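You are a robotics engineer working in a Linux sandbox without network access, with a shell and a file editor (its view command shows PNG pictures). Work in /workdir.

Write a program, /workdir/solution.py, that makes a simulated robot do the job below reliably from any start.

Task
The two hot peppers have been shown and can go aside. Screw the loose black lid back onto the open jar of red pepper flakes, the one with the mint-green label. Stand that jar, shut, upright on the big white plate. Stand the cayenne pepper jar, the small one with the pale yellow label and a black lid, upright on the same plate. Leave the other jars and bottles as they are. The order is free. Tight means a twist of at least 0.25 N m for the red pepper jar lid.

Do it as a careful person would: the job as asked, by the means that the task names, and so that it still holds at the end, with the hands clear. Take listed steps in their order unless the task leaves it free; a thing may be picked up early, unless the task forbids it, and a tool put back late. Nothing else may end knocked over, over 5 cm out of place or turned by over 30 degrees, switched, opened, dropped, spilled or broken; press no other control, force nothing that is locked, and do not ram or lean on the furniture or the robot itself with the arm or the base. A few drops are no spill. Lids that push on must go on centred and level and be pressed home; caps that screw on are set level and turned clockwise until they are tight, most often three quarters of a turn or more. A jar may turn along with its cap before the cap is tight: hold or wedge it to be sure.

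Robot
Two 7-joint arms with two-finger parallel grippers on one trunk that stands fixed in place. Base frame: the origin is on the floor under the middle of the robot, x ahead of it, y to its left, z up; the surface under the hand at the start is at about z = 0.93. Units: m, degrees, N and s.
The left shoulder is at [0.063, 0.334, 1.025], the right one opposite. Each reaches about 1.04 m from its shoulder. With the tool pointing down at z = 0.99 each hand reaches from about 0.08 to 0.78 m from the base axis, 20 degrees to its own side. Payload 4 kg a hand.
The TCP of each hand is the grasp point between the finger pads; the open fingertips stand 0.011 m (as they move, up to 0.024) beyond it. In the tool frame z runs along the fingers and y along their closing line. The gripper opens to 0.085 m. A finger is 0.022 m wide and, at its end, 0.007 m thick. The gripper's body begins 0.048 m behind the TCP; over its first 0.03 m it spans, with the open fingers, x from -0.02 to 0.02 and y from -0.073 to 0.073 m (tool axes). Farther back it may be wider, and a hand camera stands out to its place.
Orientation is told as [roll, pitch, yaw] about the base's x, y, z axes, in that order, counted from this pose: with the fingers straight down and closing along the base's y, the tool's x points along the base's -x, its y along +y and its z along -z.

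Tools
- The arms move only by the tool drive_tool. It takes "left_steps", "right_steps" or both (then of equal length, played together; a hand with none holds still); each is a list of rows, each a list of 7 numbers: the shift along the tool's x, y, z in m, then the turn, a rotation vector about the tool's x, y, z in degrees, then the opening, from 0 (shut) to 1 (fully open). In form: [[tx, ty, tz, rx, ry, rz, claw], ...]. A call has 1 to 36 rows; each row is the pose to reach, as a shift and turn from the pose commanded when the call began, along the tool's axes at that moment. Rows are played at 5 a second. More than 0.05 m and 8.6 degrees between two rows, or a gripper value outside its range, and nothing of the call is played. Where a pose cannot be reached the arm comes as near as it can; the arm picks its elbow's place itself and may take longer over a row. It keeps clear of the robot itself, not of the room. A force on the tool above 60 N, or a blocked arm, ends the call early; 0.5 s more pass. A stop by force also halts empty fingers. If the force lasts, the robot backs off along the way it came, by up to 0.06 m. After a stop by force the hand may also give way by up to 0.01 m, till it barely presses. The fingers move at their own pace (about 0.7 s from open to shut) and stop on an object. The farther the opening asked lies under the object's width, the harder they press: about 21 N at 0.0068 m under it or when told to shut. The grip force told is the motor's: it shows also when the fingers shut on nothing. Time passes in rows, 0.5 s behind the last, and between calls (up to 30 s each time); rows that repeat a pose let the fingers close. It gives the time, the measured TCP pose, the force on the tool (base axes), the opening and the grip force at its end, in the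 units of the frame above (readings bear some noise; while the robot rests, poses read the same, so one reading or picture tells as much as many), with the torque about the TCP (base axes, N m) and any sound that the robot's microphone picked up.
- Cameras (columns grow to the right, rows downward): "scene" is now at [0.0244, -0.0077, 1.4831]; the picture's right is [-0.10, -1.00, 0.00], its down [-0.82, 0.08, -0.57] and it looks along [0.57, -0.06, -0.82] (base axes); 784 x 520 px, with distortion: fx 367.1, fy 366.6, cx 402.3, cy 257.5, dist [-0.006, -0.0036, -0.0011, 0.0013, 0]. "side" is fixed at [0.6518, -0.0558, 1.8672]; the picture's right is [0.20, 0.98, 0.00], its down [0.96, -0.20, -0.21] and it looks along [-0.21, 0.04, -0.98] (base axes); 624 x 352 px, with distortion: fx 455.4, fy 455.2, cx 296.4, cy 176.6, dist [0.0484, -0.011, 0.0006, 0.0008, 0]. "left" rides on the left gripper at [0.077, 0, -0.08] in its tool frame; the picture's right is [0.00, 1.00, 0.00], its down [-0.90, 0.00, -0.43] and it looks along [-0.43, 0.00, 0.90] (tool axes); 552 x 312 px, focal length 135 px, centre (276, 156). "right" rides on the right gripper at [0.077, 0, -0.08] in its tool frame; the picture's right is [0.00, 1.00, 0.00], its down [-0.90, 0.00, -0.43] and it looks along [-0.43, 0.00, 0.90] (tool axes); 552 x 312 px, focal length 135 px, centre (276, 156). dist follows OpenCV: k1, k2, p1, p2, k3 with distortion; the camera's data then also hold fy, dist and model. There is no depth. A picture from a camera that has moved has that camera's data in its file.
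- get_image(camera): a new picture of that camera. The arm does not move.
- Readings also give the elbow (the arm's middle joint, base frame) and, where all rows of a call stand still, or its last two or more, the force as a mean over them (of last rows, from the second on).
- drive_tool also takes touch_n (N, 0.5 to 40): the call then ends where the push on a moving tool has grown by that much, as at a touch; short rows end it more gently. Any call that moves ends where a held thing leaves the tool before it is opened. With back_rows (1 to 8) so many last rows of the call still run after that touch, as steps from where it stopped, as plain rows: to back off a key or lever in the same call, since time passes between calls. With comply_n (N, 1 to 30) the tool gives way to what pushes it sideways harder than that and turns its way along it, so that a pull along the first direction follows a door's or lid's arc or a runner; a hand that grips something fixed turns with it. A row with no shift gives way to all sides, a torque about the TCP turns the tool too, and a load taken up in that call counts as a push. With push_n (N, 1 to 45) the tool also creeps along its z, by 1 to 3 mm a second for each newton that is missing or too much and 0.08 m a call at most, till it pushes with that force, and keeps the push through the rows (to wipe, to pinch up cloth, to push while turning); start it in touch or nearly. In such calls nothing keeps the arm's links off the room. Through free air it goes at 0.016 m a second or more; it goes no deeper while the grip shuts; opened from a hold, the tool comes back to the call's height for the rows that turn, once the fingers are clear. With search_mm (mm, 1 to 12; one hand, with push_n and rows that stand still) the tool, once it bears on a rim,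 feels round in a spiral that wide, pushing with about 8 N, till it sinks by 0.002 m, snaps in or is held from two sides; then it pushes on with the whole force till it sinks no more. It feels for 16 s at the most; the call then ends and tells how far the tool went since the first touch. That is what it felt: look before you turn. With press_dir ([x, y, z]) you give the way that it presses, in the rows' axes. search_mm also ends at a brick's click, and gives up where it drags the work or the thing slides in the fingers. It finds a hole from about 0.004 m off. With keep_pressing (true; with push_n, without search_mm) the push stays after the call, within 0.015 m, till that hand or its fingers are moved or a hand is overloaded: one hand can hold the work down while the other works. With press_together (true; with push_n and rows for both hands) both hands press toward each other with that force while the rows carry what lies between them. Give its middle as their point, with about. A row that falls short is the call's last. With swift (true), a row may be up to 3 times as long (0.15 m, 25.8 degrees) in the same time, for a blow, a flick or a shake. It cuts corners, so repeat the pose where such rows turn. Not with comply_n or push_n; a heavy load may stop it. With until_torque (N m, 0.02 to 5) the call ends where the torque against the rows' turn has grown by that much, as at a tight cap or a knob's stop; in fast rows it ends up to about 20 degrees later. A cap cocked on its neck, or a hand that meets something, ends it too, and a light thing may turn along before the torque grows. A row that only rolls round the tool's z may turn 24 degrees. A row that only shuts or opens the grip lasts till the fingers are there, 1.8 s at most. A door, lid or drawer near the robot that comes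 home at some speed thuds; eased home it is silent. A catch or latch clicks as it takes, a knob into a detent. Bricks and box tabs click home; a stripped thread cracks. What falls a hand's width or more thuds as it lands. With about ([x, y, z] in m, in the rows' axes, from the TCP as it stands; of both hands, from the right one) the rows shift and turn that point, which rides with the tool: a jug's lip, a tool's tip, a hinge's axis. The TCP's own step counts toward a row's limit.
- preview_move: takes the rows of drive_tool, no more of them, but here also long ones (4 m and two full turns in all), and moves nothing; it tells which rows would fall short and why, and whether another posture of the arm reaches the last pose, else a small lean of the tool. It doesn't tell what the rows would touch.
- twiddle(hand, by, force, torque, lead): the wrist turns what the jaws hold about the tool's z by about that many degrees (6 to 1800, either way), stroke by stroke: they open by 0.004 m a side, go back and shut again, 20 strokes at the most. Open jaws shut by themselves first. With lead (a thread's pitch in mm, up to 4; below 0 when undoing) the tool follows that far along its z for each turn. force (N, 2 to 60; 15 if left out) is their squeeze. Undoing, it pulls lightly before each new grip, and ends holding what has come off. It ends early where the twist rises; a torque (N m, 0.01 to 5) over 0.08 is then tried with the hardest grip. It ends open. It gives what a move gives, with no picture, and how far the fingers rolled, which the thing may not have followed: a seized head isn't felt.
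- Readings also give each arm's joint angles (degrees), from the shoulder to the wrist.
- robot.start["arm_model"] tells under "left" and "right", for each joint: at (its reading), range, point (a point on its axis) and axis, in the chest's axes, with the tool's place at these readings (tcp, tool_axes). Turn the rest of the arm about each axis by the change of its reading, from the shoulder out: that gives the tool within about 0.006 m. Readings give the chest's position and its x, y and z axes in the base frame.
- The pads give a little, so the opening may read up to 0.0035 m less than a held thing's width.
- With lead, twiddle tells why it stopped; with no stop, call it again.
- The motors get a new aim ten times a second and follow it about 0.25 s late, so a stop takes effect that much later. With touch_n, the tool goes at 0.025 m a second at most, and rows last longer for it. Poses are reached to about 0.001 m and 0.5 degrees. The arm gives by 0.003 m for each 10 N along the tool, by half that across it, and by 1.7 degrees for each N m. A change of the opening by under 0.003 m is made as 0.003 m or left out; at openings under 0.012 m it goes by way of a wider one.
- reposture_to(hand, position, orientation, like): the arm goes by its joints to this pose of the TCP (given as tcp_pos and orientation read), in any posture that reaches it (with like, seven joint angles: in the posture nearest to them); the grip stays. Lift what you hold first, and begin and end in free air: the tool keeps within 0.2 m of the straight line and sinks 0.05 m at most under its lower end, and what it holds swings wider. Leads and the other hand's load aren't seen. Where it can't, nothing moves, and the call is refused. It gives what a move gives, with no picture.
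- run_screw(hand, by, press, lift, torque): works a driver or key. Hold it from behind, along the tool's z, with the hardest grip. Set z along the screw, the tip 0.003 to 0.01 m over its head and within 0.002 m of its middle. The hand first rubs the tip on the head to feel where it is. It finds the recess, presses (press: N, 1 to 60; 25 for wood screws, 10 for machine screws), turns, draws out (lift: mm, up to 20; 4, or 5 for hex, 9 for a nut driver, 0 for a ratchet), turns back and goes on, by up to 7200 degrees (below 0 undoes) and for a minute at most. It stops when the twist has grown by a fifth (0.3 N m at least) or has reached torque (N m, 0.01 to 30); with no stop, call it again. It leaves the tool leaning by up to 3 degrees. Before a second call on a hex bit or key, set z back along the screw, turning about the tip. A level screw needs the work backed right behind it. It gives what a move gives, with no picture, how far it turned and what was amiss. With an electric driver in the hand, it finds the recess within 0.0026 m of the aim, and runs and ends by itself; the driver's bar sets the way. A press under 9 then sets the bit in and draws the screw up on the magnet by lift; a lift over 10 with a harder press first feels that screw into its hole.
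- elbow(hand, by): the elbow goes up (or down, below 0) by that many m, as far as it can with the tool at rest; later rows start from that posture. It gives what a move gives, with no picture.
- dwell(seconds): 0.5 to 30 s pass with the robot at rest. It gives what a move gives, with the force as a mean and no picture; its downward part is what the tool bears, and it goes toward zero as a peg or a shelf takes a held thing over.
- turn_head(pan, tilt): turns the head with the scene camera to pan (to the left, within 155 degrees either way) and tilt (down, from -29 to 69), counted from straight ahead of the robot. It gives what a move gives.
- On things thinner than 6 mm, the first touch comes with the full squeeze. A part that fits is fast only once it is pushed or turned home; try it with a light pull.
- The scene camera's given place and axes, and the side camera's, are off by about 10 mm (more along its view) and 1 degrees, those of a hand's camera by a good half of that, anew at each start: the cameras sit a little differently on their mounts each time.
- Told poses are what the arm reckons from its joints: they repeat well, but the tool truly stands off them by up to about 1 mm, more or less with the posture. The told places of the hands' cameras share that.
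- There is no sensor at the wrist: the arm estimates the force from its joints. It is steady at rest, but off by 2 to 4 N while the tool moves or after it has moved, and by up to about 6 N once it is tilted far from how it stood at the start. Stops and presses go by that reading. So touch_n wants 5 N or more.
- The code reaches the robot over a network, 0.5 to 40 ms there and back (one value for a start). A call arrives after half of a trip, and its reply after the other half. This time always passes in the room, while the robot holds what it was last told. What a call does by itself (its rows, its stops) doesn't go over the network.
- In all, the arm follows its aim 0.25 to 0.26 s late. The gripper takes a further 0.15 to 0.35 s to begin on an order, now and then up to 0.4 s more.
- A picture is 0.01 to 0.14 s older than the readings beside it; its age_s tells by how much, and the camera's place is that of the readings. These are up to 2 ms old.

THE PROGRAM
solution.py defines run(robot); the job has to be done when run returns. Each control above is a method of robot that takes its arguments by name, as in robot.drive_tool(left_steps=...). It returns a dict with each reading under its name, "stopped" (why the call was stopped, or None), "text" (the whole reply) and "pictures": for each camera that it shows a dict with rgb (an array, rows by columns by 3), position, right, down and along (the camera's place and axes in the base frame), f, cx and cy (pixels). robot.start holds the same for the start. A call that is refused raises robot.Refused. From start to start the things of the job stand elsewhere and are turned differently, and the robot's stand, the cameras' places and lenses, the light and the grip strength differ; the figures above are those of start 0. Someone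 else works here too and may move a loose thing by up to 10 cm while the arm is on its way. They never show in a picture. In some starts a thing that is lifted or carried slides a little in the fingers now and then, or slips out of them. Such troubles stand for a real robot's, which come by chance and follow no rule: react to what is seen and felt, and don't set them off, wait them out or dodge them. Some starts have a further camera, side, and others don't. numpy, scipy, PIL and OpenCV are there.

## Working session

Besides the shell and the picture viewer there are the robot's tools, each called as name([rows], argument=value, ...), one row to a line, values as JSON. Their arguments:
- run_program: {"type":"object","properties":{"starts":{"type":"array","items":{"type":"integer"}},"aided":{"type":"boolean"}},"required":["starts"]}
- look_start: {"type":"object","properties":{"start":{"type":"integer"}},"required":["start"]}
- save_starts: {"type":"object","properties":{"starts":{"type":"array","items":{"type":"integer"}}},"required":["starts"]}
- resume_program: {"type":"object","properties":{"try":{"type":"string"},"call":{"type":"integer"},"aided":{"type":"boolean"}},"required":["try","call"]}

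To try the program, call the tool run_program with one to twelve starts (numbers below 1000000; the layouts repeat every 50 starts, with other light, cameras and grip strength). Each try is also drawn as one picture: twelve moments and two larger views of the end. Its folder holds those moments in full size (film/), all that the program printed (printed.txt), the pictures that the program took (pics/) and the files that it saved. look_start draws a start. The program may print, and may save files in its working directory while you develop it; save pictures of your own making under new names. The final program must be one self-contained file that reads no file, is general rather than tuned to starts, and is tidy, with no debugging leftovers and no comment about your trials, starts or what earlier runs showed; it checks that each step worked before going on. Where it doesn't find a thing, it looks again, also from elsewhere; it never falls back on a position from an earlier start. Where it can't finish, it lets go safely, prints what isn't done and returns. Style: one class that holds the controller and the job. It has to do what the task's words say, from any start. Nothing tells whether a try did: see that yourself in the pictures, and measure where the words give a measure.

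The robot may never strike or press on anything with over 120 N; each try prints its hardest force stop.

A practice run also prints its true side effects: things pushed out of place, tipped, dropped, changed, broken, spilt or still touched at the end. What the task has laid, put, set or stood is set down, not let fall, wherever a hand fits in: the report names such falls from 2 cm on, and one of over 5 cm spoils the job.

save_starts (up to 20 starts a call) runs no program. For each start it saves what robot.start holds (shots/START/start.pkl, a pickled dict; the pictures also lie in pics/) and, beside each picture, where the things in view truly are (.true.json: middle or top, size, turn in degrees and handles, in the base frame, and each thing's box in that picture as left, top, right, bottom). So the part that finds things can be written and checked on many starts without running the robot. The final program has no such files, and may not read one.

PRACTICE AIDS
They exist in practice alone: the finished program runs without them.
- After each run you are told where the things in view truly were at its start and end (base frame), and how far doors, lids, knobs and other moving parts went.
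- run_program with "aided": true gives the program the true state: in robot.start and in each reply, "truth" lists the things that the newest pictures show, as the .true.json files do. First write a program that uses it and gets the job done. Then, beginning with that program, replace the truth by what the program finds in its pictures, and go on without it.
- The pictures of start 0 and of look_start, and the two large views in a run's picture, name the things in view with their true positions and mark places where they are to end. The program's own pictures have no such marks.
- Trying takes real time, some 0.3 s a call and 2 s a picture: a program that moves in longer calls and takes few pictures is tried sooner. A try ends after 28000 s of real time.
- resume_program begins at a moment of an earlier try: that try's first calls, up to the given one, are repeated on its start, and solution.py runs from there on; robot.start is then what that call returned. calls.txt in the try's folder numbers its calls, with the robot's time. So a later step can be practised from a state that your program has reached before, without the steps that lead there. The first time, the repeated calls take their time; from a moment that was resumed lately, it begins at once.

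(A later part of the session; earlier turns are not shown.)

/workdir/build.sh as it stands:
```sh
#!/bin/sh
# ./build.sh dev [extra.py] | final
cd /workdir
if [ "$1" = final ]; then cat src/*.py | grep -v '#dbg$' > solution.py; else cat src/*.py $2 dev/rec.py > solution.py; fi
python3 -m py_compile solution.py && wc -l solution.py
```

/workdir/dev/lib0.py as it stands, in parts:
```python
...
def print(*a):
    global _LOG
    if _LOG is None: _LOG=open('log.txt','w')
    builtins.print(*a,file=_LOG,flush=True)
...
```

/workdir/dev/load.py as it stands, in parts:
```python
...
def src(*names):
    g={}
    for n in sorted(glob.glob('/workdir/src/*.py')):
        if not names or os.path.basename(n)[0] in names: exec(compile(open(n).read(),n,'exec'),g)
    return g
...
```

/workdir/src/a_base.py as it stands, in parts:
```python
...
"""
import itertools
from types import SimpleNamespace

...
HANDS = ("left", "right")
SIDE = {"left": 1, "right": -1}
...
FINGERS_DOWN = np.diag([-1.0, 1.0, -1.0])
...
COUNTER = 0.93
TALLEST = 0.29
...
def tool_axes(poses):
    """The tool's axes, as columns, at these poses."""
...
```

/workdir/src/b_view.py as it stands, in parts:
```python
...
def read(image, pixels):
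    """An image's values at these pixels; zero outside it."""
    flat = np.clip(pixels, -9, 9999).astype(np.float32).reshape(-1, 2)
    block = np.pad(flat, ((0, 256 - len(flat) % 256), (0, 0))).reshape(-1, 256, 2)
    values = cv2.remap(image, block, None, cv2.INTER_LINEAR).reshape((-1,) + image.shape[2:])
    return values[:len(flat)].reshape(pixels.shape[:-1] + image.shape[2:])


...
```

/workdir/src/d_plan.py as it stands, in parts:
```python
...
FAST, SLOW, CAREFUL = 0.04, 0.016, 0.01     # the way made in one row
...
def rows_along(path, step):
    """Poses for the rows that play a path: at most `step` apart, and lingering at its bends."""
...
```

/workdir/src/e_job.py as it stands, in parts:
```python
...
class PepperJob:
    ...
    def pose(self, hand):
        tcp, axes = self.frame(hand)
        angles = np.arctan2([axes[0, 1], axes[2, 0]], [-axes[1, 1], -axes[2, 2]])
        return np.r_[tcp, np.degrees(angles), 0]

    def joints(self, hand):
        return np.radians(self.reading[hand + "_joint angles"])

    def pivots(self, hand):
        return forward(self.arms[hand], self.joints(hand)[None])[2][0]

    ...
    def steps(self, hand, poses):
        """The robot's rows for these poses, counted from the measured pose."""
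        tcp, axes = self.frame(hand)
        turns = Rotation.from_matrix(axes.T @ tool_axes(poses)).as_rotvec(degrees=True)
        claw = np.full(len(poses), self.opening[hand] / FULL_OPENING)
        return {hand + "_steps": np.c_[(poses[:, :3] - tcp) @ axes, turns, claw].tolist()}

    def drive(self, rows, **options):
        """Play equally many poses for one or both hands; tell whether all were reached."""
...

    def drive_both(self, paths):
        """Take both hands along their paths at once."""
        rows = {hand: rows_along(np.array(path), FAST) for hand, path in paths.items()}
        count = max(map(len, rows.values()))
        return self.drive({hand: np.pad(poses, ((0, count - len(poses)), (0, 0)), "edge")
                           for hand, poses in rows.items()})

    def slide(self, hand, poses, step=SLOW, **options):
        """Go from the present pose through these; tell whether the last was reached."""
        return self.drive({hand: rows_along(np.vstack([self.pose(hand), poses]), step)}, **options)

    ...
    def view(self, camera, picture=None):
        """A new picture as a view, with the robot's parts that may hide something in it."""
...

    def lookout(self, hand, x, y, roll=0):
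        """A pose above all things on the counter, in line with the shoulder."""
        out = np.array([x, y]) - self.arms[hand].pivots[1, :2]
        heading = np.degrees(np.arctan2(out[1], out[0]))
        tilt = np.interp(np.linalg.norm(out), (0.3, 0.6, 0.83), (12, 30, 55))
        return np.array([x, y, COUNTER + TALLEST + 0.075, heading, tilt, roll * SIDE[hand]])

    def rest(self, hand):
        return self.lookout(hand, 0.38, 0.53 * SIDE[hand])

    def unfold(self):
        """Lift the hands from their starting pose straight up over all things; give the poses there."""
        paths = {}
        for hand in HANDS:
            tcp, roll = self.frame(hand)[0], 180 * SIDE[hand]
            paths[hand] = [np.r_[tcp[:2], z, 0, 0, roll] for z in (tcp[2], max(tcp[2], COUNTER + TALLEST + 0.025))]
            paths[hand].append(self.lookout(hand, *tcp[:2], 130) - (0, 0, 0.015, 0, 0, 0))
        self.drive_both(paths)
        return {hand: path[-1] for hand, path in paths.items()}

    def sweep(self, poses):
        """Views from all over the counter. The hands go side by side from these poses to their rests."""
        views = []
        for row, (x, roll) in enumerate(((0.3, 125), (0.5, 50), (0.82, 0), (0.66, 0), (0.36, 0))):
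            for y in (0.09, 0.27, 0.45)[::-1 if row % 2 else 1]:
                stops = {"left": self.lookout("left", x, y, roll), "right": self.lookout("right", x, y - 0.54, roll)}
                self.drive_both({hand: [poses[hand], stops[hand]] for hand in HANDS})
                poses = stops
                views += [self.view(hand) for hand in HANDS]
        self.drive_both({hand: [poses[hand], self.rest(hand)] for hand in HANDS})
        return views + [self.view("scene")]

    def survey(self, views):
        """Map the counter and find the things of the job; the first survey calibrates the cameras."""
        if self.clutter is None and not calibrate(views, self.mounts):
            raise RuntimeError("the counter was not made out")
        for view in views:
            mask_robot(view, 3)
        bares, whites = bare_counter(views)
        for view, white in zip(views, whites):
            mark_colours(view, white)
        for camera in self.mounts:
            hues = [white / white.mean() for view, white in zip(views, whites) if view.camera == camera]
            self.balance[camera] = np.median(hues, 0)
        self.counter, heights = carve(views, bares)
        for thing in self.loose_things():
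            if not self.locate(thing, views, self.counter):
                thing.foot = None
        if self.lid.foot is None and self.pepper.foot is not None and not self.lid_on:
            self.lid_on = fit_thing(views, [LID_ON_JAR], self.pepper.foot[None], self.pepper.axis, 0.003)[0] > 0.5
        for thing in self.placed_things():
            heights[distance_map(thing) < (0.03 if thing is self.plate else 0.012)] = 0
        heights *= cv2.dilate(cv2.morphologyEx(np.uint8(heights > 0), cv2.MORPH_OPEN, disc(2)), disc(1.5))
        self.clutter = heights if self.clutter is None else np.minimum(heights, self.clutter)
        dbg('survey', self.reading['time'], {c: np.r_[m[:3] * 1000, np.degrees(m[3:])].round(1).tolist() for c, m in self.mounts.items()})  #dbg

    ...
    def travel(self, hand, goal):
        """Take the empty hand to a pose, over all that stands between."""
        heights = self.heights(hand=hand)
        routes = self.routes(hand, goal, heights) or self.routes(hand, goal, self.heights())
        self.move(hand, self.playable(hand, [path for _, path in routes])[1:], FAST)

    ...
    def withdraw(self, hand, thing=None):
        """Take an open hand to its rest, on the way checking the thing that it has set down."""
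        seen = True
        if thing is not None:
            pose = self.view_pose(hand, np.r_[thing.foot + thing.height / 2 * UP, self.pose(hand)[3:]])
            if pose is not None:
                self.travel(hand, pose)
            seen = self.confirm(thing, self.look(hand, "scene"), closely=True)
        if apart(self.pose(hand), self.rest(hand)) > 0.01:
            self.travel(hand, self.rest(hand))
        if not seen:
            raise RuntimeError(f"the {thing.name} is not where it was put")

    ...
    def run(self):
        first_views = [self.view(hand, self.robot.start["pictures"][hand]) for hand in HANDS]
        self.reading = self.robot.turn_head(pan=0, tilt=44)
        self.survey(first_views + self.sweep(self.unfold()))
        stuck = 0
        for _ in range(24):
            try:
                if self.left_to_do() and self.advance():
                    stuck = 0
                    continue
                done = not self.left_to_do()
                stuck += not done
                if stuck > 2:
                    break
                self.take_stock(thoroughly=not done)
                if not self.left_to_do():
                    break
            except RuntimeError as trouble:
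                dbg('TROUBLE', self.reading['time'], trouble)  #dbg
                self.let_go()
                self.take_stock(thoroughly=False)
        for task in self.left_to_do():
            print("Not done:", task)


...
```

```bash
cd /workdir && cat > dev/t10.py <<'E'
import sys;sys.path.insert(0,'dev')
from load import *
g=src()
for s in range(50):
    d=pickle.load(open(f'shots/{s}/start.pkl','rb'))
    print(s,*[(np.round(d[h+'_tcp_pos'],2),np.round(d[h+'_orientation']),np.round(d[h+'_joint angles'])[[2,3,5,6]]) for h in ('left','right')])
E
python3 dev/t10.py | sed 's/array//g; s/  */ /g' | head -50
```

```text
0 (([0.36, 0.11, 1.14]), ([ 0., -0., 0.]), ([ -0., 80., 92., 144.])) (([ 0.34, -0.16, 1.23]), ([0., 0., 0.]), ([ -5., 69., 107., 148.]))
1 (([0.32, 0.2 , 1.2 ]), ([0., 0., 0.]), ([ 3., 81., 102., 154.])) (([ 0.37, -0.05, 1.16]), ([0., 0., 0.]), ([ 2., 68., 98., 139.]))
2 (([0.41, 0.21, 1.17]), ([ 0., 0., -0.]), ([-48., 74., 98., 151.])) (([ 0.35, -0.13, 1.2 ]), ([0., 0., 0.]), ([ -2., 70., 103., 146.]))
3 (([0.41, 0.21, 1.17]), ([-0., 0., 0.]), ([-52., 74., 98., 150.])) (([ 0.37, -0.07, 1.17]), ([ 0., 0., -0.]), ([-10., 68., 98., 138.]))
4 (([0.34, 0.15, 1.2 ]), ([ 0., 0., -0.]), ([ -2., 74., 102., 148.])) (([ 0.36, -0.11, 1.14]), ([0., 0., 0.]), ([ -1., 80., 92., 144.]))
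5 (([0.38, 0.26, 1.14]), ([0., 0., 0.]), ([-74., 85., 92., 156.])) (([ 0.36, -0.12, 1.2 ]), ([0., 0., 0.]), ([ -1., 70., 103., 145.]))
6 (([0.34, 0.16, 1.17]), ([ 0., 0., -0.]), ([-18., 81., 96., 148.])) (([ 0.35, -0.14, 1.2 ]), ([0., 0., 0.]), ([ 0., 72., 102., 147.]))
7 (([0.43, 0.16, 1.14]), ([0., 0., 0.]), ([-28., 72., 94., 148.])) (([ 0.36, -0.12, 1.18]), ([0., 0., 0.]), ([ -3., 74., 99., 145.]))
8 (([0.32, 0.19, 1.21]), ([0., 0., 0.]), ([ 11., 79., 103., 152.])) (([ 0.44, -0.15, 1.14]), ([0., 0., 0.]), ([-33., 71., 94., 146.]))
9 (([0.43, 0.17, 1.14]), ([0., 0., 0.]), ([-29., 75., 93., 150.])) (([ 0.36, -0.12, 1.19]), ([0., 0., 0.]), ([ -2., 72., 101., 145.]))
10 (([0.37, 0.27, 1.17]), ([0., 0., 0.]), ([-92., 81., 99., 151.])) (([ 0.46, -0.06, 1.14]), ([ 0., -0., -0.]), ([-13., 59., 98., 142.]))
11 (([0.33, 0.18, 1.19]), ([0., 0., 0.]), ([ 1., 81., 100., 152.])) (([ 0.37, -0.08, 1.14]), ([0., 0., 0.]), ([ -0., 76., 93., 141.]))
12 (([0.44, 0.4 , 1.14]), ([0., 0., 0.]), ([ 52., 79., 93., -158.])) (([ 0.37, -0.07, 1.14]), ([ 0., -0., -0.]), ([ -1., 74., 93., 139.]))
13 (([0.4 , 0.22, 1.14]), ([0., 0., 0.]), ([-26., 81., 92., 158.])) (([ 0.46, -0.59, 1.14]), ([0., 0., 0.]), ([ 36., 61., 99., -135.]))
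14 (([0.39, 0.24, 1.14]), ([-0., -0., 0.]), ([-15., 84., 92., 164.])) (([ 0.37, -0.07, 1.14]), ([ 0., 0., -0.]), ([ -1., 74., 93., 140.]))
15 (([0.29, 0.59, 1.14]), ([0., 0., 0.]), ([ 2., 83., 92., -131.])) (([ 0.36, -0.1 , 1.14]), ([0., 0., 0.]), ([ -2., 78., 92., 142.]))
16 (([0.35, 0.15, 1.21]), ([ 0., -0., -0.]), ([ -7., 71., 104., 147.])) (([ 0.4 , -0.23, 1.18]), ([ 0., -0., 0.]), ([ 91., 78., 101., 143.]))
17 (([0.38, 0.39, 1.19]), ([0., 0., 0.]), ([ 24., 79., 100., -168.])) (([ 0.46, -0.06, 1.14]), ([0., 0., 0.]), ([-13., 58., 98., 142.]))
18 (([0.4 , 0.23, 1.14]), ([0., 0., 0.]), ([-70., 81., 93., 149.])) (([ 0.36, -0.1 , 1.14]), ([ 0., -0., 0.]), ([ -2., 79., 92., 143.]))
19 (([0.32, 0.2 , 1.2 ]), ([0., 0., 0.]), ([ 18., 80., 102., 152.])) (([ 0.36, -0.12, 1.19]), ([ 0., -0., 0.]), ([ -2., 72., 101., 145.]))
20 (([0.38, 0.25, 1.14]), ([0., 0., 0.]), ([-14., 86., 92., 166.])) (([ 0.36, -0.09, 1.14]), ([-0., 0., -0.]), ([ -2., 78., 93., 142.]))
21 (([0.33, 0.17, 1.21]), ([0., 0., 0.]), ([ 8., 76., 103., 151.])) (([ 0.36, -0.11, 1.14]), ([0., 0., 0.]), ([ -1., 79., 92., 143.]))
22 (([0.35, 0.14, 1.2 ]), ([-0., 0., 0.]), ([ -0., 73., 102., 147.])) (([ 0.42, -0.18, 1.14]), ([0., 0., 0.]), ([-39., 75., 94., 148.]))
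23 (([0.35, 0.29, 1.19]), ([ 0., 0., -0.]), ([ 47., 84., 100., 169.])) (([ 0.36, -0.11, 1.14]), ([ 0., -0., -0.]), ([ -1., 79., 92., 143.]))
24 (([0.43, 0.17, 1.14]), ([0., 0., 0.]), ([-33., 74., 94., 149.])) (([ 0.36, -0.12, 1.19]), ([0., 0., 0.]), ([ 1., 72., 100., 145.]))
25 (([0.31, 0.58, 1.14]), ([0., 0., 0.]), ([ 3., 84., 92., -134.])) (([ 0.34, -0.17, 1.18]), ([0., 0., 0.]), ([ 1., 80., 99., 150.]))
26 (([0.36, 0.1 , 1.14]), ([ 0., 0., -0.]), ([ -4., 78., 92., 142.])) (([ 0.35, -0.14, 1.17]), ([0., 0., 0.]), ([ -0., 80., 96., 147.]))
27 (([0.37, 0.27, 1.19]), ([0., 0., 0.]), ([ 76., 80., 104., 146.])) (([ 0.46, -0.02, 1.14]), ([0., 0., 0.]), ([ -4., 52., 100., 141.]))
28 (([0.35, 0.14, 1.21]), ([0., 0., 0.]), ([ 1., 72., 103., 147.])) (([ 0.36, -0.11, 1.14]), ([0., 0., 0.]), ([-12., 80., 92., 143.]))
29 (([0.31, 0.58, 1.14]), ([0., 0., 0.]), ([ 0., 83., 92., -135.])) (([ 0.35, -0.13, 1.17]), ([ 0., 0., -0.]), ([ -0., 78., 96., 145.]))
30 (([0.41, 0.21, 1.14]), ([ 0., 0., -0.]), ([-69., 79., 94., 144.])) (([ 0.37, -0.07, 1.14]), ([0., 0., 0.]), ([ -1., 75., 93., 140.]))
31 (([0.35, 0.14, 1.17]), ([0., 0., 0.]), ([ -2., 79., 96., 147.])) (([ 0.44, -0.14, 1.14]), ([ 0., -0., 0.]), ([-32., 71., 94., 146.]))
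32 (([0.42, 0.18, 1.14]), ([ 0., -0., -0.]), ([-39., 75., 94., 148.])) (([ 0.34, -0.15, 1.2 ]), ([ 0., -0., -0.]), ([ 0., 75., 101., 148.]))
33 (([0.34, 0.16, 1.19]), ([0., 0., 0.]), ([ -1., 77., 100., 149.])) (([ 0.36, -0.11, 1.17]), ([0., 0., 0.]), ([ -1., 75., 97., 144.]))
34 (([0.42, 0.19, 1.14]), ([0., 0., 0.]), ([-32., 77., 93., 153.])) (([ 0.32, -0.19, 1.19]), ([-0., 0., -0.]), ([ 4., 82., 100., 152.]))
35 (([0.34, 0.17, 1.22]), ([0., 0., 0.]), ([ -5., 72., 105., 150.])) (([ 0.43, -0.15, 1.14]), ([0., 0., 0.]), ([-32., 71., 94., 146.]))
36 (([0.36, 0.1 , 1.17]), ([0., 0., 0.]), ([ -9., 74., 96., 142.])) (([ 0.41, -0.21, 1.14]), ([ 0., -0., 0.]), ([-58., 79., 93., 149.]))
37 (([0.36, 0.12, 1.18]), ([0., 0., 0.]), ([ 0., 75., 98., 145.])) (([ 0.34, -0.16, 1.18]), ([ 0., 0., -0.]), ([ 0., 80., 97., 149.]))
38 (([0.34, 0.16, 1.2 ]), ([0., 0., 0.]), ([ -1., 75., 102., 149.])) (([ 0.37, -0.08, 1.14]), ([0., 0., 0.]), ([ -2., 75., 93., 140.]))
39 (([0.32, 0.2 , 1.21]), ([ 0., -0., 0.]), ([ 34., 79., 104., 151.])) (([ 0.46, -0.03, 1.14]), ([0., 0., 0.]), ([ -6., 53., 100., 141.]))
40 (([0.42, 0.19, 1.14]), ([0., 0., 0.]), ([-30., 77., 93., 153.])) (([ 0.44, -0.15, 1.14]), ([0., 0., 0.]), ([-32., 71., 94., 146.]))
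41 (([0.36, 0.12, 1.17]), ([0., 0., 0.]), ([ -2., 77., 96., 145.])) (([ 0.35, -0.13, 1.18]), ([-0., 0., 0.]), ([ -2., 76., 98., 145.]))
42 (([0.38, 0.26, 1.2 ]), ([0., 0., 0.]), ([ 79., 77., 106., 143.])) (([ 0.36, -0.11, 1.14]), ([-0., 0., 0.]), ([ -6., 80., 92., 143.]))
43 (([0.35, 0.3 , 1.21]), ([0., 0., 0.]), ([ 46., 78., 104., 170.])) (([ 0.37, -0.07, 1.17]), ([-0., 0., 0.]), ([ -1., 68., 98., 140.]))
44 (([0.36, 0.1 , 1.14]), ([0., 0., 0.]), ([ -4., 79., 92., 143.])) (([ 0.42, -0.2 , 1.14]), ([0., 0., 0.]), ([-53., 78., 94., 148.]))
45 (([0.44, 0.32, 1.14]), ([ 0., -0., 0.]), ([ 84., 80., 102., 145.])) (([ 0.37, -0.09, 1.14]), ([ 0., -0., -0.]), ([ -2., 77., 93., 142.]))
46 (([0.4 , 0.23, 1.17]), ([-0., 0., 0.]), ([-53., 76., 98., 155.])) (([ 0.43, -0.16, 1.14]), ([0., 0., 0.]), ([-32., 72., 94., 147.]))
47 (([0.34, 0.15, 1.2 ]), ([0., 0., 0.]), ([ -7., 74., 102., 148.])) (([ 0.35, -0.15, 1.19]), ([0., 0., 0.]), ([ 0., 76., 100., 148.]))
48 (([0.35, 0.3 , 1.23]), ([-0., 0., 0.]), ([ 60., 75., 117., 132.])) (([ 0.46, -0.05, 1.17]), ([ 0., -0., -0.]), ([ -7., 51., 104., 143.]))
49 (([0.33, 0.17, 1.2 ]), ([0., 0., 0.]), ([ -0., 78., 102., 151.])) (([ 0.36, -0.12, 1.14]), ([ 0., 0., -0.]), ([-15., 80., 92., 142.]))
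```

```bash
cd /workdir && python3 - <<'E'
s=open('src/e_job.py').read()
a=s.index("    def drive_both(self, paths):");b=s.index("    def slide(self")
s=s[:a]+'''    def drive_both(self, paths):
        """Take both hands along their paths at once; give the poses that they have got to."""
        rows = {hand: rows_along(np.array(path), FAST) for hand, path in paths.items()}
        count = max(map(len, rows.values()))
        self.drive({hand: np.pad(poses, ((0, count - len(poses)), (0, 0)), "edge") for hand, poses in rows.items()})
        gaps = {hand: np.abs(self.steps(hand, poses)[hand + "_steps"])[:, :6] @ np.repeat((200, 1), 3)
                for hand, poses in rows.items()}
        return {hand: poses[gaps[hand].argmin()] for hand, poses in rows.items()}

'''+s[b:]
a=s.index("    def lookout(self");b=s.index("    def survey(self")
s=s[:a]+'''    def lookout(self, hand, x, y, roll=0):
        """A pose above all things on the counter, in line with the shoulder."""
        out = np.array([x, y]) - self.arms[hand].pivots[1, :2]
        heading = np.degrees(np.arctan2(out[1], out[0]))
        tilt = np.interp(np.linalg.norm(out), (0.3, 0.6, 0.83), (12, 30, 55))
        return np.array([x, y, COUNTER + TALLEST + 0.075, heading, tilt, roll])

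    def rest(self, hand):
        return self.lookout(hand, 0.38, 0.53 * SIDE[hand])

    def raise_elbow(self, hand):
        if abs(self.joints(hand)[2]) > 0.35:
            self.reading = self.robot.elbow(hand=hand, by=0.3)

    def unfold(self):
        """Lift the hands, which start pointing down, straight up over all things; give the poses there."""
        paths = {}
        for hand in HANDS:
            self.raise_elbow(hand)
            tcp, axes = self.frame(hand)
            top = self.lookout(hand, *tcp[:2])
            wrist = SIDE[hand] * np.degrees(self.joints(hand)[6])
            top[5] = wrist + (top[3] - np.degrees(np.arctan2(axes[1, 0], axes[0, 0])) - wrist + 180) % 360 - 180
            paths[hand] = [np.r_[tcp[:2], z, top[3], 0, top[5]] for z in (tcp[2], max(tcp[2], top[2] - 0.1))] + [top]
        return self.drive_both(paths)

    def sweep(self, poses):
        """Views from all over the counter. The hands go side by side from these poses to their rests."""
        views = []
        ways = {hand: np.sign(poses[hand][5]) or SIDE[hand] for hand in HANDS}
        for row, (x, roll) in enumerate(((0.3, 125), (0.5, 50), (0.82, 0), (0.66, 0), (0.36, 0))):
            for y in (0.09, 0.27, 0.45)[::-1 if row % 2 else 1]:
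                poses = self.drive_both({hand: [poses[hand], self.lookout(hand, x, y - offset, roll * ways[hand])]
                                         for hand, offset in zip(HANDS, (0, 0.54))})
                views += [self.view(hand) for hand in HANDS]
        self.drive_both({hand: [poses[hand], self.rest(hand)] for hand in HANDS})
        return views + [self.view("scene")]

'''+s[b:]
open('src/e_job.py','w').write(s)
E
cat > dev/fake.py <<'E'
import numpy as np
from scipy.spatial.transform import Rotation
class Fake:
    """kinematic stand-in"""
    class Refused(Exception): pass
    def __init__(s,g,start):
        s.g=g;s.start=start;s.r=dict(start,stopped=None,text='');s.log=[]
        s.arms={h:g['make_arm'](start['arm_model'][h],np.array(start['chest position'])) for h in ('left','right')}
    def put(s,h,q):
        t,R,_,_=s.g['forward'](s.arms[h],q[None]);s.r=dict(s.r)
        s.r[h+'_joint angles']=np.degrees(q);s.r[h+'_tcp_pos']=t[0];s.r[h+'_orientation']=Rotation.from_matrix(R[0]@s.g['FINGERS_DOWN']).as_euler('xyz',degrees=True)
    def ik(s,h,q,p,R,null=None):
        for _ in range(12):
            t,T,P,A=(x[0] for x in s.g['forward'](s.arms[h],q[None]))
            e=np.r_[p-t,.3*Rotation.from_matrix(R@T.T).as_rotvec()];Jm=np.c_[np.cross(A,t-P),.3*A].T
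            q=np.clip(q+Jm.T@np.linalg.solve(Jm@Jm.T+1e-4*np.eye(6),e),*s.arms[h].limits.T)
        return q,np.linalg.norm(e)
    def frame(s,h): return np.array(s.r[h+'_tcp_pos']),Rotation.from_euler('xyz',s.r[h+'_orientation'],degrees=True).as_matrix()@s.g['FINGERS_DOWN']
    def elbow(s,hand,by):
        q=np.radians(s.r[hand+'_joint angles']);p,R=s.frame(hand)
        for _ in range(60):
            q[2]*=.9;q,e=s.ik(hand,q,p,R)
        s.put(hand,q);return s.r
    def drive_tool(s,**k):
        for h in ('left','right'):
            if h+'_steps' in k:
                p,R=s.frame(h);q=np.radians(s.r[h+'_joint angles']);last=np.zeros(7)
                for row in np.array(k[h+'_steps']):
                    assert np.linalg.norm(row[:3]-last[:3])<.05 and np.degrees((Rotation.from_rotvec(row[3:6],degrees=True)*Rotation.from_rotvec(last[3:6],degrees=True).inv()).magnitude())<8.6,(row,last)
                    last=row
                    q,e=s.ik(h,q,p+R@row[:3],R@Rotation.from_rotvec(row[3:6],degrees=True).as_matrix())
                    s.log.append((h,e,np.degrees(np.minimum(q-s.arms[h].limits[:,0],s.arms[h].limits[:,1]-q)),p+R@row[:3]))
                s.put(h,q)
        return s.r
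E
cat > dev/t10.py <<'E'
import sys;sys.path.insert(0,'dev')
from load import *
from fake import Fake
g=src();g['PepperJob'].view=lambda *a:None
for s in range(0,50):
    d=pickle.load(open(f'shots/{s}/start.pkl','rb'))
    r=Fake(g,d);J=g['PepperJob'](r);J.sweep(J.unfold())
    w=min(r.log,key=lambda l:l[2].min())
    print(s,len(r.log),round(max(l[1] for l in r.log),4),w[0],w[2].argmin()+1,w[2].min().round(),w[3],np.round(r.r['left_joint angles'])[:3],np.round(r.r['right_joint angles'])[:3])
E
python3 dev/t10.py | sed 's/  */ /g'
```

```text
0 232 0.0 left 6 7.0 [0.3 0.36 1.295] [17. 1. 51.] [ 2. 1. 35.]
1 232 0.0 right 6 7.0 [ 0.3 -0.36 1.295] [11. 1. 45.] [20. 1. 54.]
2 232 0.0 right 6 8.0 [ 0.3 -0.36 1.295] [ 5. 1. 39.] [ 7. 1. 41.]
3 232 0.0 right 6 8.0 [ 0.3 -0.36 1.295] [ 4. 1. 38.] [ 5. 1. 39.]
4 232 0.0 right 6 8.0 [ 0.3 -0.36 1.295] [10. 1. 44.] [11. 1. 45.]
5 232 0.0 left 7 7.0 [0.382 0.256 1.295] [-2. 1. 31.] [ 9. 1. 43.]
6 232 0.0 right 6 8.0 [ 0.3 -0.36 1.295] [-7. 1. 26.] [ 9. 1. 43.]
7 232 0.0 left 6 8.0 [0.3 0.36 1.295] [10. 1. 44.] [ 7. 1. 41.]
8 234 0.0 left 6 7.0 [0.3 0.36 1.295] [23. 1. 58.] [ 3. 1. 37.]
9 232 0.0 right 6 8.0 [ 0.3 -0.36 1.295] [ 8. 1. 42.] [ 9. 1. 43.]
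10 234 0.0 left 7 5.0 [0.371 0.272 1.295] [-6. 1. 28.] [-3. 1. 31.]
11 232 0.0 right 6 7.0 [ 0.3 -0.36 1.295] [11. 1. 45.] [15. 1. 49.]
12 234 0.0 left 7 7.0 [0.436 0.404 1.295] [-18. 1. 15.] [15. 1. 50.]
13 214 0.0 right 6 7.0 [ 0.3 -0.3 1.295] [ 4. 1. 38.] [-65. 3. -35.]
14 232 0.0 right 6 7.0 [ 0.3 -0.36 1.295] [-13. 1. 20.] [15. 1. 49.]
15 234 0.0 left 6 7.0 [0.3 0.3 1.295] [-50. 2. -18.] [11. 1. 45.]
16 230 0.0054 right 6 0.0 [ 0.399 -0.228 1.216] [ 6. 1. 40.] [ 67. 1. 104.]
17 236 0.0 left 7 6.0 [0.378 0.39 1.225] [-17. 1. 16.] [-2. 1. 31.]
18 232 0.0 right 6 8.0 [ 0.3 -0.36 1.295] [ 1. 1. 35.] [11. 1. 45.]
19 230 0.0 left 6 7.0 [0.3 0.39 1.295] [35. 0. 69.] [ 8. 1. 42.]
20 232 0.0 left 7 7.0 [0.382 0.254 1.295] [-14. 1. 20.] [11. 1. 45.]
21 232 0.0 left 6 7.0 [0.3 0.36 1.295] [21. 1. 55.] [11. 1. 45.]
22 232 0.0 left 6 8.0 [0.3 0.36 1.295] [14. 1. 48.] [ 0. 1. 34.]
23 232 0.0 left 7 2.0 [0.353 0.295 1.224] [-3. 1. 30.] [11. 1. 45.]
24 232 0.0 right 6 8.0 [ 0.3 -0.36 1.295] [ 9. 1. 43.] [12. 1. 46.]
25 234 0.0 left 6 7.0 [0.3 0.3 1.295] [-44. 2. -12.] [ 7. 1. 41.]
26 232 0.0 left 6 8.0 [0.3 0.36 1.295] [14. 1. 48.] [ 9. 1. 43.]Traceback (most recent call last):
  File "/workdir/dev/t10.py", line 7, in <module>
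    r=Fake(g,d);J=g['PepperJob'](r);J.sweep(J.unfold())
                                    ~~~~~~~^^^^^^^^^^^^
  File "/workdir/src/e_job.py", line 157, in sweep
    poses = self.drive_both({hand: [poses[hand], self.lookout(hand, x, y - offset, roll * ways[hand])]
                             for hand, offset in zip(HANDS, (0, 0.54))})
  File "/workdir/src/e_job.py", line 68, in drive_both
    self.drive({hand: np.pad(poses, ((0, count - len(poses)), (0, 0)), "edge") for hand, poses in rows.items()})
    ~~~~~~~~~~^^^^^^^^^^^^^^^^^^^^^^^^^^^^^^^^^^^^^^^^^^^^^^^^^^^^^^^^^^^^^^^^^^^^^^^^^^^^^^^^^^^^^^^^^^^^^^^^^^
  File "/workdir/src/e_job.py", line 59, in drive
    self.reading = self.robot.drive_tool(**steps, **options)
                   ~~~~~~~~~~~~~~~~~~~~~^^^^^^^^^^^^^^^^^^^^
  File "/workdir/dev/fake.py", line 29, in drive_tool
    assert np.linalg.norm(row[:3]-last[:3])<.05 and np.degrees((Rotation.from_rotvec(row[3:6],degrees=True)*Rotation.from_rotvec(last[3:6],degrees=True).inv()).magnitude())<8.6,(row,last)
           ^^^^^^^^^^^^^^^^^^^^^^^^^^^^^^^^^^^^^^^^^^^^^^^^^^^^^^^^^^^^^^^^^^^^^^^^^^^^^^^^^^^^^^^^^^^^^^^^^^^^^^^^^^^^^^^^^^^^^^^^^^^^^^^^^^^^^^^^^^^^^^^^^^^^^^^^^^^^^^^^^^^^^
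AssertionError: (array([-0.004,  0.071, -0.005, -3.937, -0.766,  3.252,  1.   ]), array([0., 0., 0., 0., 0., 0., 0.]))
```

```bash
cd /workdir && ls dev; grep -n "reposture\|def unfold\|def lift" -A6 dev/*.py | grep -v "^dev/t" | head -60; python3 - <<'E'
import pickle,numpy as np
np.set_printoptions(precision=2,suppress=True,linewidth=170)
for s in (10,16,27,42,45,48,23,5):
    d=pickle.load(open(f'/workdir/shots/{s}/start.pkl','rb'))
    print(s,d['left_joint angles'],d['right_joint angles'])
print(d['arm_model']['left']);print(d['arm_model']['right'])
E
```

```text
e1.py
e2.py
e3.py
e4.py
e5.py
e6.py
fake.py
geo.py
lib0.py
load.py
rec.py
t1.py
t10.py
t2.py
t3.py
t4.py
t5.py
t6.py
t7.py
t8.py
t9.py
10 [-59.8, 15.6, -91.6, 80.9, 15.8, 99.1, 150.8] [26.6, 23.8, -12.8, 58.8, 5.3, 97.8, 142.2]
16 [26.4, 5.1, -7.1, 71.1, 0.8, 103.7, 146.9] [131.9, -19.0, 91.1, 78.2, 19.4, 100.7, 143.0]
27 [113.5, -19.1, 75.6, 80.1, 19.0, 104.1, 146.1] [35.7, 27.8, -3.7, 51.9, 1.8, 100.3, 141.3]
42 [121.1, -20.5, 78.9, 76.9, 21.0, 106.1, 143.1] [30.5, 7.8, -6.3, 80.2, 1.0, 92.2, 143.2]
45 [125.6, -31.8, 83.9, 79.9, 32.3, 101.8, 144.6] [36.8, 10.2, -1.5, 77.2, 0.3, 92.7, 141.7]
48 [119.1, -30.5, 60.3, 75.4, 29.6, 117.3, 132.1] [31.2, 25.3, -7.2, 51.3, 3.2, 103.5, 143.0]
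23 [58.0, -4.8, 46.6, 83.5, 3.6, 99.9, 169.2] [35.4, 8.4, -1.2, 79.4, 0.2, 92.2, 143.3]
5 [-49.7, 10.2, -74.1, 84.8, 9.8, 92.3, 156.3] [33.9, 7.5, -1.3, 69.8, 0.2, 102.7, 144.9]
{'at': [-49.69, 10.16, -74.06, 84.81, 9.83, 92.31, 156.26], 'range': [[-175.0, 175.0], [-126.0, 126.0], [-175.0, 175.0], [2.0, 145.0], [-175.0, 175.0], [-117.0, 117.0], [-175.0, 175.0]], 'point': [[0.06, 0.33, -0.1284], [0.0559, 0.3335, 0.0], [0.0751, 0.3659, 0.2071], [0.0965, 0.3885, 0.4152], [0.2846, 0.299, 0.4248], [0.3814, 0.2562, 0.4292], [0.3815, 0.2562, 0.2617]], 'axis': [[0.0, 0.0, -1.0], [-0.7626, 0.6469, 0.0], [0.1142, 0.1346, 0.9843], [0.4028, 0.8994, -0.1697], [0.9147, -0.402, 0.0408], [0.4023, 0.9155, 0.0009], [0.0008, 0.0006, -1.0]], 'slides': [False, False, False, False, False, False, False], 'tcp': [0.3816, 0.2563, 0.1197], 'tool_axes': [[-1.0, -0.0004, -0.0008], [-0.0004, 1.0, 0.0006], [0.0008, 0.0006, -1.0]]}
{'at': [33.87, 7.53, -1.29, 69.77, 0.17, 102.68, 144.86], 'range': [[-175.0, 175.0], [-126.0, 126.0], [-175.0, 175.0], [2.0, 145.0], [-175.0, 175.0], [-117.0, 117.0], [-175.0, 175.0]], 'point': [[0.06, -0.33, -0.1284], [0.063, -0.3345, 0.0], [0.0894, -0.3244, 0.2086], [0.1087, -0.3038, 0.4171], [0.2713, -0.1817, 0.463], [0.3558, -0.1221, 0.4863], [0.3557, -0.1219, 0.3188]], 'axis': [[0.0, 0.0, 1.0], [-0.5573, 0.8303, 0.0], [-0.1088, -0.073, -0.9914], [-0.5757, 0.8177, 0.003], [-0.798, -0.5611, -0.2199], [-0.5752, 0.818, 0.0001], [-0.0002, -0.0003, 1.0]], 'slides': [False, False, False, False, False, False, False], 'tcp': [0.3557, -0.1218, 0.1768], 'tool_axes': [[-1.0, 0.0004, -0.0002], [0.0004, 1.0, 0.0003], [0.0002, 0.0003, -1.0]]}
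```

View /workdir/runs/012_start13/film.png

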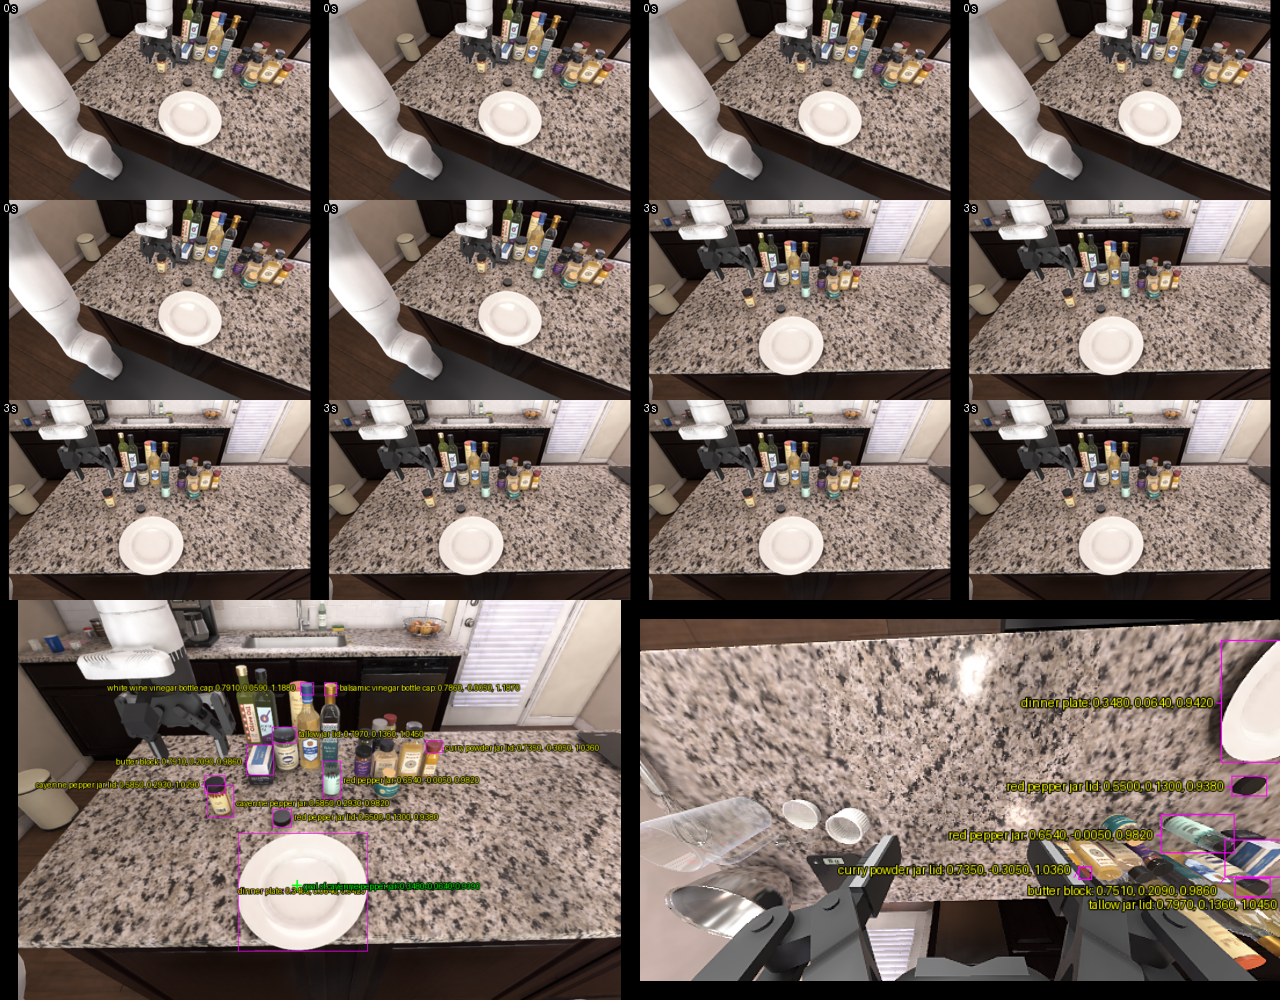

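```bash
cd /workdir && python3 - <<'E'
s=open('src/e_job.py').read()
a=s.index("    def rest(self");b=s.index("    def sweep(self")
s=s[:a]+'''    def rest(self, hand):
        return self.lookout(hand, 0.42, 0.6 * SIDE[hand])

    def square_elbow(self, hand, pose):
        """Go to a pose in line with the shoulder with the elbow in that line too, if it has wandered off."""
        if abs(self.joints(hand)[2]) > 0.5:
            orientation = Rotation.from_matrix(tool_axes(pose) @ FINGERS_DOWN).as_euler("xyz", degrees=True)
            like = [-SIDE[hand] * pose[3], 10, 0, 60, 0, 100, SIDE[hand] * pose[5]]
            with contextlib.suppress(self.robot.Refused):
                self.reading = self.robot.reposture_to(hand=hand, position=pose[:3].tolist(),
                                                       orientation=orientation.tolist(), like=list(map(float, like)))

    def unfold(self):
        """Lift the hands, which start pointing down, straight up over all things; give the poses there."""
        paths = {}
        for hand in HANDS:
            tcp, axes = self.frame(hand)
            top = self.lookout(hand, *tcp[:2])
            wrist = SIDE[hand] * np.degrees(self.joints(hand)[6])
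            roll = wrist + (top[3] - np.degrees(np.arctan2(axes[1, 0], axes[0, 0])) - wrist + 180) % 360 - 180
            paths[hand] = [np.r_[tcp[:2], z, top[3], 0, roll] for z in (tcp[2], max(tcp[2], top[2] - 0.1))]
            paths[hand].append(np.r_[top[:5], np.clip(roll, -150, 150)])
        poses = self.drive_both(paths)
        for hand in HANDS:
            self.square_elbow(hand, paths[hand][-1])
        return {hand: self.nearest(hand, np.array([poses[hand], paths[hand][-1]])) for hand in HANDS}

'''+s[b:]
a=s.index("    def drive_both(self, paths):");b=s.index("    def slide(self")
s=s[:a]+'''    def nearest(self, hand, poses):
        """That of the poses which is nearest to the measured one."""
        return poses[(np.abs(self.steps(hand, poses)[hand + "_steps"])[:, :6] @ np.repeat((200, 1), 3)).argmin()]

    def drive_both(self, paths):
        """Take both hands along their paths at once; give the poses that they have got to."""
        rows = {hand: rows_along(np.array(path), FAST) for hand, path in paths.items()}
        count = max(map(len, rows.values()))
        self.drive({hand: np.pad(poses, ((0, count - len(poses)), (0, 0)), "edge") for hand, poses in rows.items()})
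        return {hand: self.nearest(hand, np.vstack([paths[hand][0], rows[hand]])) for hand in paths}

'''+s[b:]
s=s.replace('''        self.drive_both({hand: [poses[hand], self.rest(hand)] for hand in HANDS})
''','''        self.drive_both({hand: [poses[hand], self.rest(hand)] for hand in HANDS})
        for hand in HANDS:
            self.square_elbow(hand, self.rest(hand))
''')
s=s.replace('''            self.travel(hand, self.rest(hand))
        if not seen''','''            self.travel(hand, self.rest(hand))
            self.square_elbow(hand, self.rest(hand))
        if not seen''')
open('src/e_job.py','w').write(s)
s=open('src/a_base.py').read()
s=s.replace("import itertools\n","import contextlib\nimport itertools\n")
open('src/a_base.py','w').write(s)
s=open('dev/fake.py').read()
a=s.index("    def elbow");b=s.index("    def drive_tool")
s=s[:a]+'''    def reposture_to(s,hand,position,orientation,like):
        q,e=s.ik(hand,np.radians(like),np.array(position),Rotation.from_euler('xyz',orientation,degrees=True).as_matrix()@s.g['FINGERS_DOWN'])
        q0=np.radians(s.r[hand+'_joint angles']);t=s.g['forward'](s.arms[hand],np.linspace(q0,q,20))[0]
        print('   rep',hand,np.degrees(q0).round(),np.degrees(q).round(),t[:,2].min().round(3),np.abs(t[:,:2]-t[0,:2]).max().round(3))
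        s.put(hand,q);return s.r
'''+s[b:]
s=s.replace("""                    s.log.append(""","""                    if e>.004: print('   short',h,p+R@row[:3],np.degrees(q).round());s.put(h,q);return dict(s.r,text='out of reach')
                    s.log.append(""")
open('dev/fake.py','w').write(s)
E
python3 dev/t10.py | sed 's/  */ /g' | awk '/short/ || /rep.*1.2[0-7]/ || /^[0-9]/' | cut -c1-150 | tail -75
```

```text
0 234 0.0 left 6 7.0 [0.3 0.36 1.295] [-37. 8. 0.] [-37. 8. 0.]
1 234 0.0 right 6 7.0 [ 0.3 -0.36 1.295] [-37. 8. 0.] [-37. 8. 0.]
2 234 0.0 right 6 8.0 [ 0.3 -0.36 1.295] [-37. 8. 0.] [-37. 8. 0.]
3 234 0.0 right 6 8.0 [ 0.3 -0.36 1.295] [-37. 8. 0.] [-37. 8. 0.]
4 234 0.0 right 6 8.0 [ 0.3 -0.36 1.295] [-37. 8. 0.] [-37. 8. 0.]
5 236 0.0 right 6 8.0 [ 0.3 -0.36 1.295] [-37. 8. 0.] [-37. 8. 0.]
6 234 0.0 right 6 8.0 [ 0.3 -0.36 1.295] [-37. 8. 0.] [-37. 8. 0.]
7 236 0.0 right 6 8.0 [ 0.3 -0.36 1.295] [-22. 8. 21.] [-37. 8. 0.]
8 234 0.0 left 6 7.0 [0.3 0.36 1.295] [-37. 8. 0.] [-37. 8. 0.]
9 234 0.0 right 6 8.0 [ 0.3 -0.36 1.295] [-23. 8. 19.] [-37. 8. 0.]
 rep left [ -85. 10. -112. 64. 13. 106. 139.] [ 10. -4. -0. 65. -0. 106. 151.] 1.266 0.015
10 236 0.0 right 6 8.0 [ 0.3 -0.33 1.295] [-37. 8. 0.] [-37. 8. 0.]
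11 234 0.0 right 6 7.0 [ 0.3 -0.36 1.295] [-37. 8. 0.] [-37. 8. 0.]
12 232 0.0 right 6 7.0 [ 0.3 -0.36 1.295] [-25. 8. 16.] [-37. 8. 0.]
13 216 0.0 right 6 7.0 [ 0.3 -0.3 1.295] [-24. 8. 17.] [-37. 8. 0.]
14 236 0.0 right 6 7.0 [ 0.3 -0.36 1.295] [-18. 8. 26.] [-37. 8. 0.]
15 236 0.0 left 6 7.0 [0.3 0.3 1.295] [-50. 9. -17.] [-37. 8. 0.]
16 230 0.0 left 6 8.0 [0.3 0.33 1.295] [-37. 8. 0.] [-37. 8. -0.]
17 232 0.0 left 6 8.0 [0.3 0.36 1.295] [-37. 8. 0.] [-37. 8. 0.]
18 236 0.0 right 6 8.0 [ 0.3 -0.36 1.295] [-37. 8. 0.] [-37. 8. 0.]
 rep left [ 13. 14. 76. 56. -22. 100. 15.] [-37. 8. 0. 55. -0. 96. 0.] 1.278 0.008
19 232 0.0 left 6 7.0 [0.3 0.39 1.295] [-37. 8. 0.] [-37. 8. 0.]
20 236 0.0 right 6 8.0 [ 0.3 -0.36 1.295] [-18. 8. 25.] [-37. 8. 0.]
21 234 0.0 left 6 7.0 [0.3 0.36 1.295] [-37. 8. 0.] [-37. 8. 0.]
22 232 0.0 left 6 8.0 [0.3 0.36 1.295] [-37. 8. 0.] [-37. 8. 0.]
23 234 0.0 right 6 8.0 [ 0.3 -0.36 1.295] [-37. 8. 0.] [-37. 8. 0.]
24 234 0.0 right 6 8.0 [ 0.3 -0.36 1.295] [-37. 8. 0.] [-37. 8. 0.]
25 236 0.0 left 6 7.0 [0.3 0.3 1.295] [-45. 8. -10.] [-37. 8. 0.]
26 234 0.0 left 6 8.0 [0.3 0.36 1.295] [-37. 8. 0.] [-37. 8. 0.]
27 236 0.0 right 6 8.0 [ 0.3 -0.36 1.295] [-37. 8. -0.] [-37. 8. 0.]
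28 234 0.0 left 6 8.0 [0.3 0.36 1.295] [-37. 8. 0.] [-37. 8. 0.]
29 236 0.0 left 6 7.0 [0.3 0.3 1.295] [-48. 9. -14.] [-37. 8. 0.]
30 236 0.0 right 6 7.0 [ 0.3 -0.36 1.295] [-37. 8. 0.] [-37. 8. 0.]
31 236 0.0 left 6 8.0 [0.3 0.36 1.295] [-37. 8. 0.] [-37. 8. 0.]
32 234 0.0 right 6 8.0 [ 0.3 -0.36 1.295] [-37. 8. 0.] [-37. 8. 0.]
33 234 0.0 right 6 8.0 [ 0.3 -0.36 1.295] [-37. 8. 0.] [-37. 8. 0.]
34 234 0.0 right 6 8.0 [ 0.3 -0.36 1.295] [-37. 8. 0.] [-37. 8. 0.]
35 234 0.0 right 6 8.0 [ 0.3 -0.33 1.295] [-37. 8. 0.] [-37. 8. 0.]
36 230 0.0 left 6 8.0 [0.3 0.36 1.295] [-37. 8. 0.] [-37. 8. 0.]
37 232 0.0 left 6 7.0 [0.3 0.36 1.295] [-37. 8. 0.] [-37. 8. 0.]
38 234 0.0 right 6 8.0 [ 0.3 -0.36 1.295] [-37. 8. 0.] [-37. 8. 0.]
39 236 0.0 right 6 8.0 [ 0.3 -0.36 1.295] [-37. 8. 0.] [-37. 8. 0.]
40 236 0.0 left 6 8.0 [0.3 0.3 1.295] [-24. 8. 17.] [-37. 8. 0.]
41 234 0.0 left 6 8.0 [0.3 0.36 1.295] [-37. 8. 0.] [-37. 8. 0.]
42 234 0.0 right 6 8.0 [ 0.3 -0.36 1.295] [-37. 8. -0.] [-37. 8. 0.]
43 234 0.0 right 6 7.0 [ 0.3 -0.36 1.295] [-37. 8. 0.] [-37. 8. 0.]
44 234 0.0 left 6 8.0 [0.3 0.36 1.295] [-37. 8. 0.] [-37. 8. 0.]
45 238 0.0 right 6 8.0 [ 0.3 -0.36 1.295] [-37. 8. -0.] [-37. 8. 0.]
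46 234 0.0 right 6 8.0 [ 0.3 -0.33 1.295] [-37. 8. 0.] [-37. 8. 0.]
47 232 0.0 right 6 8.0 [ 0.3 -0.36 1.295] [-37. 8. 0.] [-37. 8. 0.]
48 234 0.0 left 6 0.0 [0.351 0.297 1.245] [-37. 8. -0.] [-37. 8. 0.]
49 234 0.0 left 6 8.0 [0.3 0.36 1.295] [-37. 8. 0.] [-37. 8. 0.]
```

```bash
cd /workdir && python3 - <<'E'
s=open('src/e_job.py').read()
a=s.index("    def unfold(self");b=s.index("    def sweep(self")
s=s[:a]+'''    def unfold(self, hand):
        """Lift a hand, which starts pointing down, straight up over all things; give its pose there."""
        tcp, axes = self.frame(hand)
        top = self.lookout(hand, *tcp[:2])
        wrist = SIDE[hand] * np.degrees(self.joints(hand)[6])
        roll = wrist + (top[3] - np.degrees(np.arctan2(axes[1, 0], axes[0, 0])) - wrist + 180) % 360 - 180
        top[5] = np.clip(roll, -150, 150)
        path = [np.r_[tcp[:2], z, top[3], 0, roll] for z in (tcp[2], max(tcp[2], top[2] - 0.1))]
        reached = self.glide({hand: path + [top]})[hand]
        self.square_elbow(hand, top)
        return self.nearest(hand, np.array([reached, top]))

'''+s[b:]
s=s.replace("drive_both","glide").replace("Take both hands along their paths at once;","Take one or both hands along their paths through free air;")
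s=s.replace("self.sweep(self.unfold())","self.sweep({hand: self.unfold(hand) for hand in HANDS})")
open('src/e_job.py','w').write(s)
E
./build.sh dev
```

```text
1514 solution.py
```

run_program(starts=[13], aided=true)

```text
start 13: the program ran to its end; ended at 871 s after 733 calls; force stops 0; side effects: none; picture: runs/013_start13/film.png
truly, at the start (base frame, m): red pepper jar middle [0.654, -0.005, 0.982], turned -34.0 degrees; dinner plate middle [0.348, 0.064, 0.942], turned 88.0 degrees; cayenne pepper jar middle [0.585, 0.293, 0.982], turned 163.0 degrees; cayenne pepper jar lid middle [0.585, 0.293, 1.029], turned 163.0 degrees; red pepper jar lid middle [0.55, 0.13, 0.938], turned -90.0 degrees; butter block middle [0.751, 0.209, 0.986], turned -91.0 degrees; butter block middle [0.749, 0.208, 0.949], turned -89.0 degrees; ramekin middle [0.62, -0.9, 0.953], turned -90.0 degrees; tallow jar lid middle [0.797, 0.136, 1.045], turned -77.0 degrees; curry powder jar lid middle [0.735, -0.305, 1.036], turned -92.0 degrees; white wine vinegar bottle cap middle [0.791, 0.059, 1.188], turned -85.0 degrees; tallow jar middle [0.797, 0.136, 0.989], turned -77.0 degrees; curry powder jar middle [0.735, -0.305, 0.985], turned -92.0 degrees; white wine vinegar bottle middle [0.791, 0.059, 1.062], turned -85.0 degrees; balsamic vinegar bottle cap middle [0.786, -0.005, 1.187], turned -93.0 degrees; stone ground mustard bottle cap middle [0.726, -0.24, 1.086], turned -92.0 degrees
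truly, at the end (base frame, m): red pepper jar middle [0.591, 0.011, 0.982], turned -24.0 degrees; dinner plate middle [0.348, 0.064, 0.942], turned 88.0 degrees; cayenne pepper jar middle [0.585, 0.293, 0.982], turned 163.0 degrees; cayenne pepper jar lid middle [0.585, 0.293, 1.029], turned 163.0 degrees
truly, parts that move: grinder head turns from 0 (shut) to 360 (open) degrees: -0 at the start, -0 to -0 on the way, -0 at the end
Not done: screwing the lid onto the red pepper jar
Not done: standing the red pepper jar on the plate
Not done: standing the cayenne jar on the plate
```

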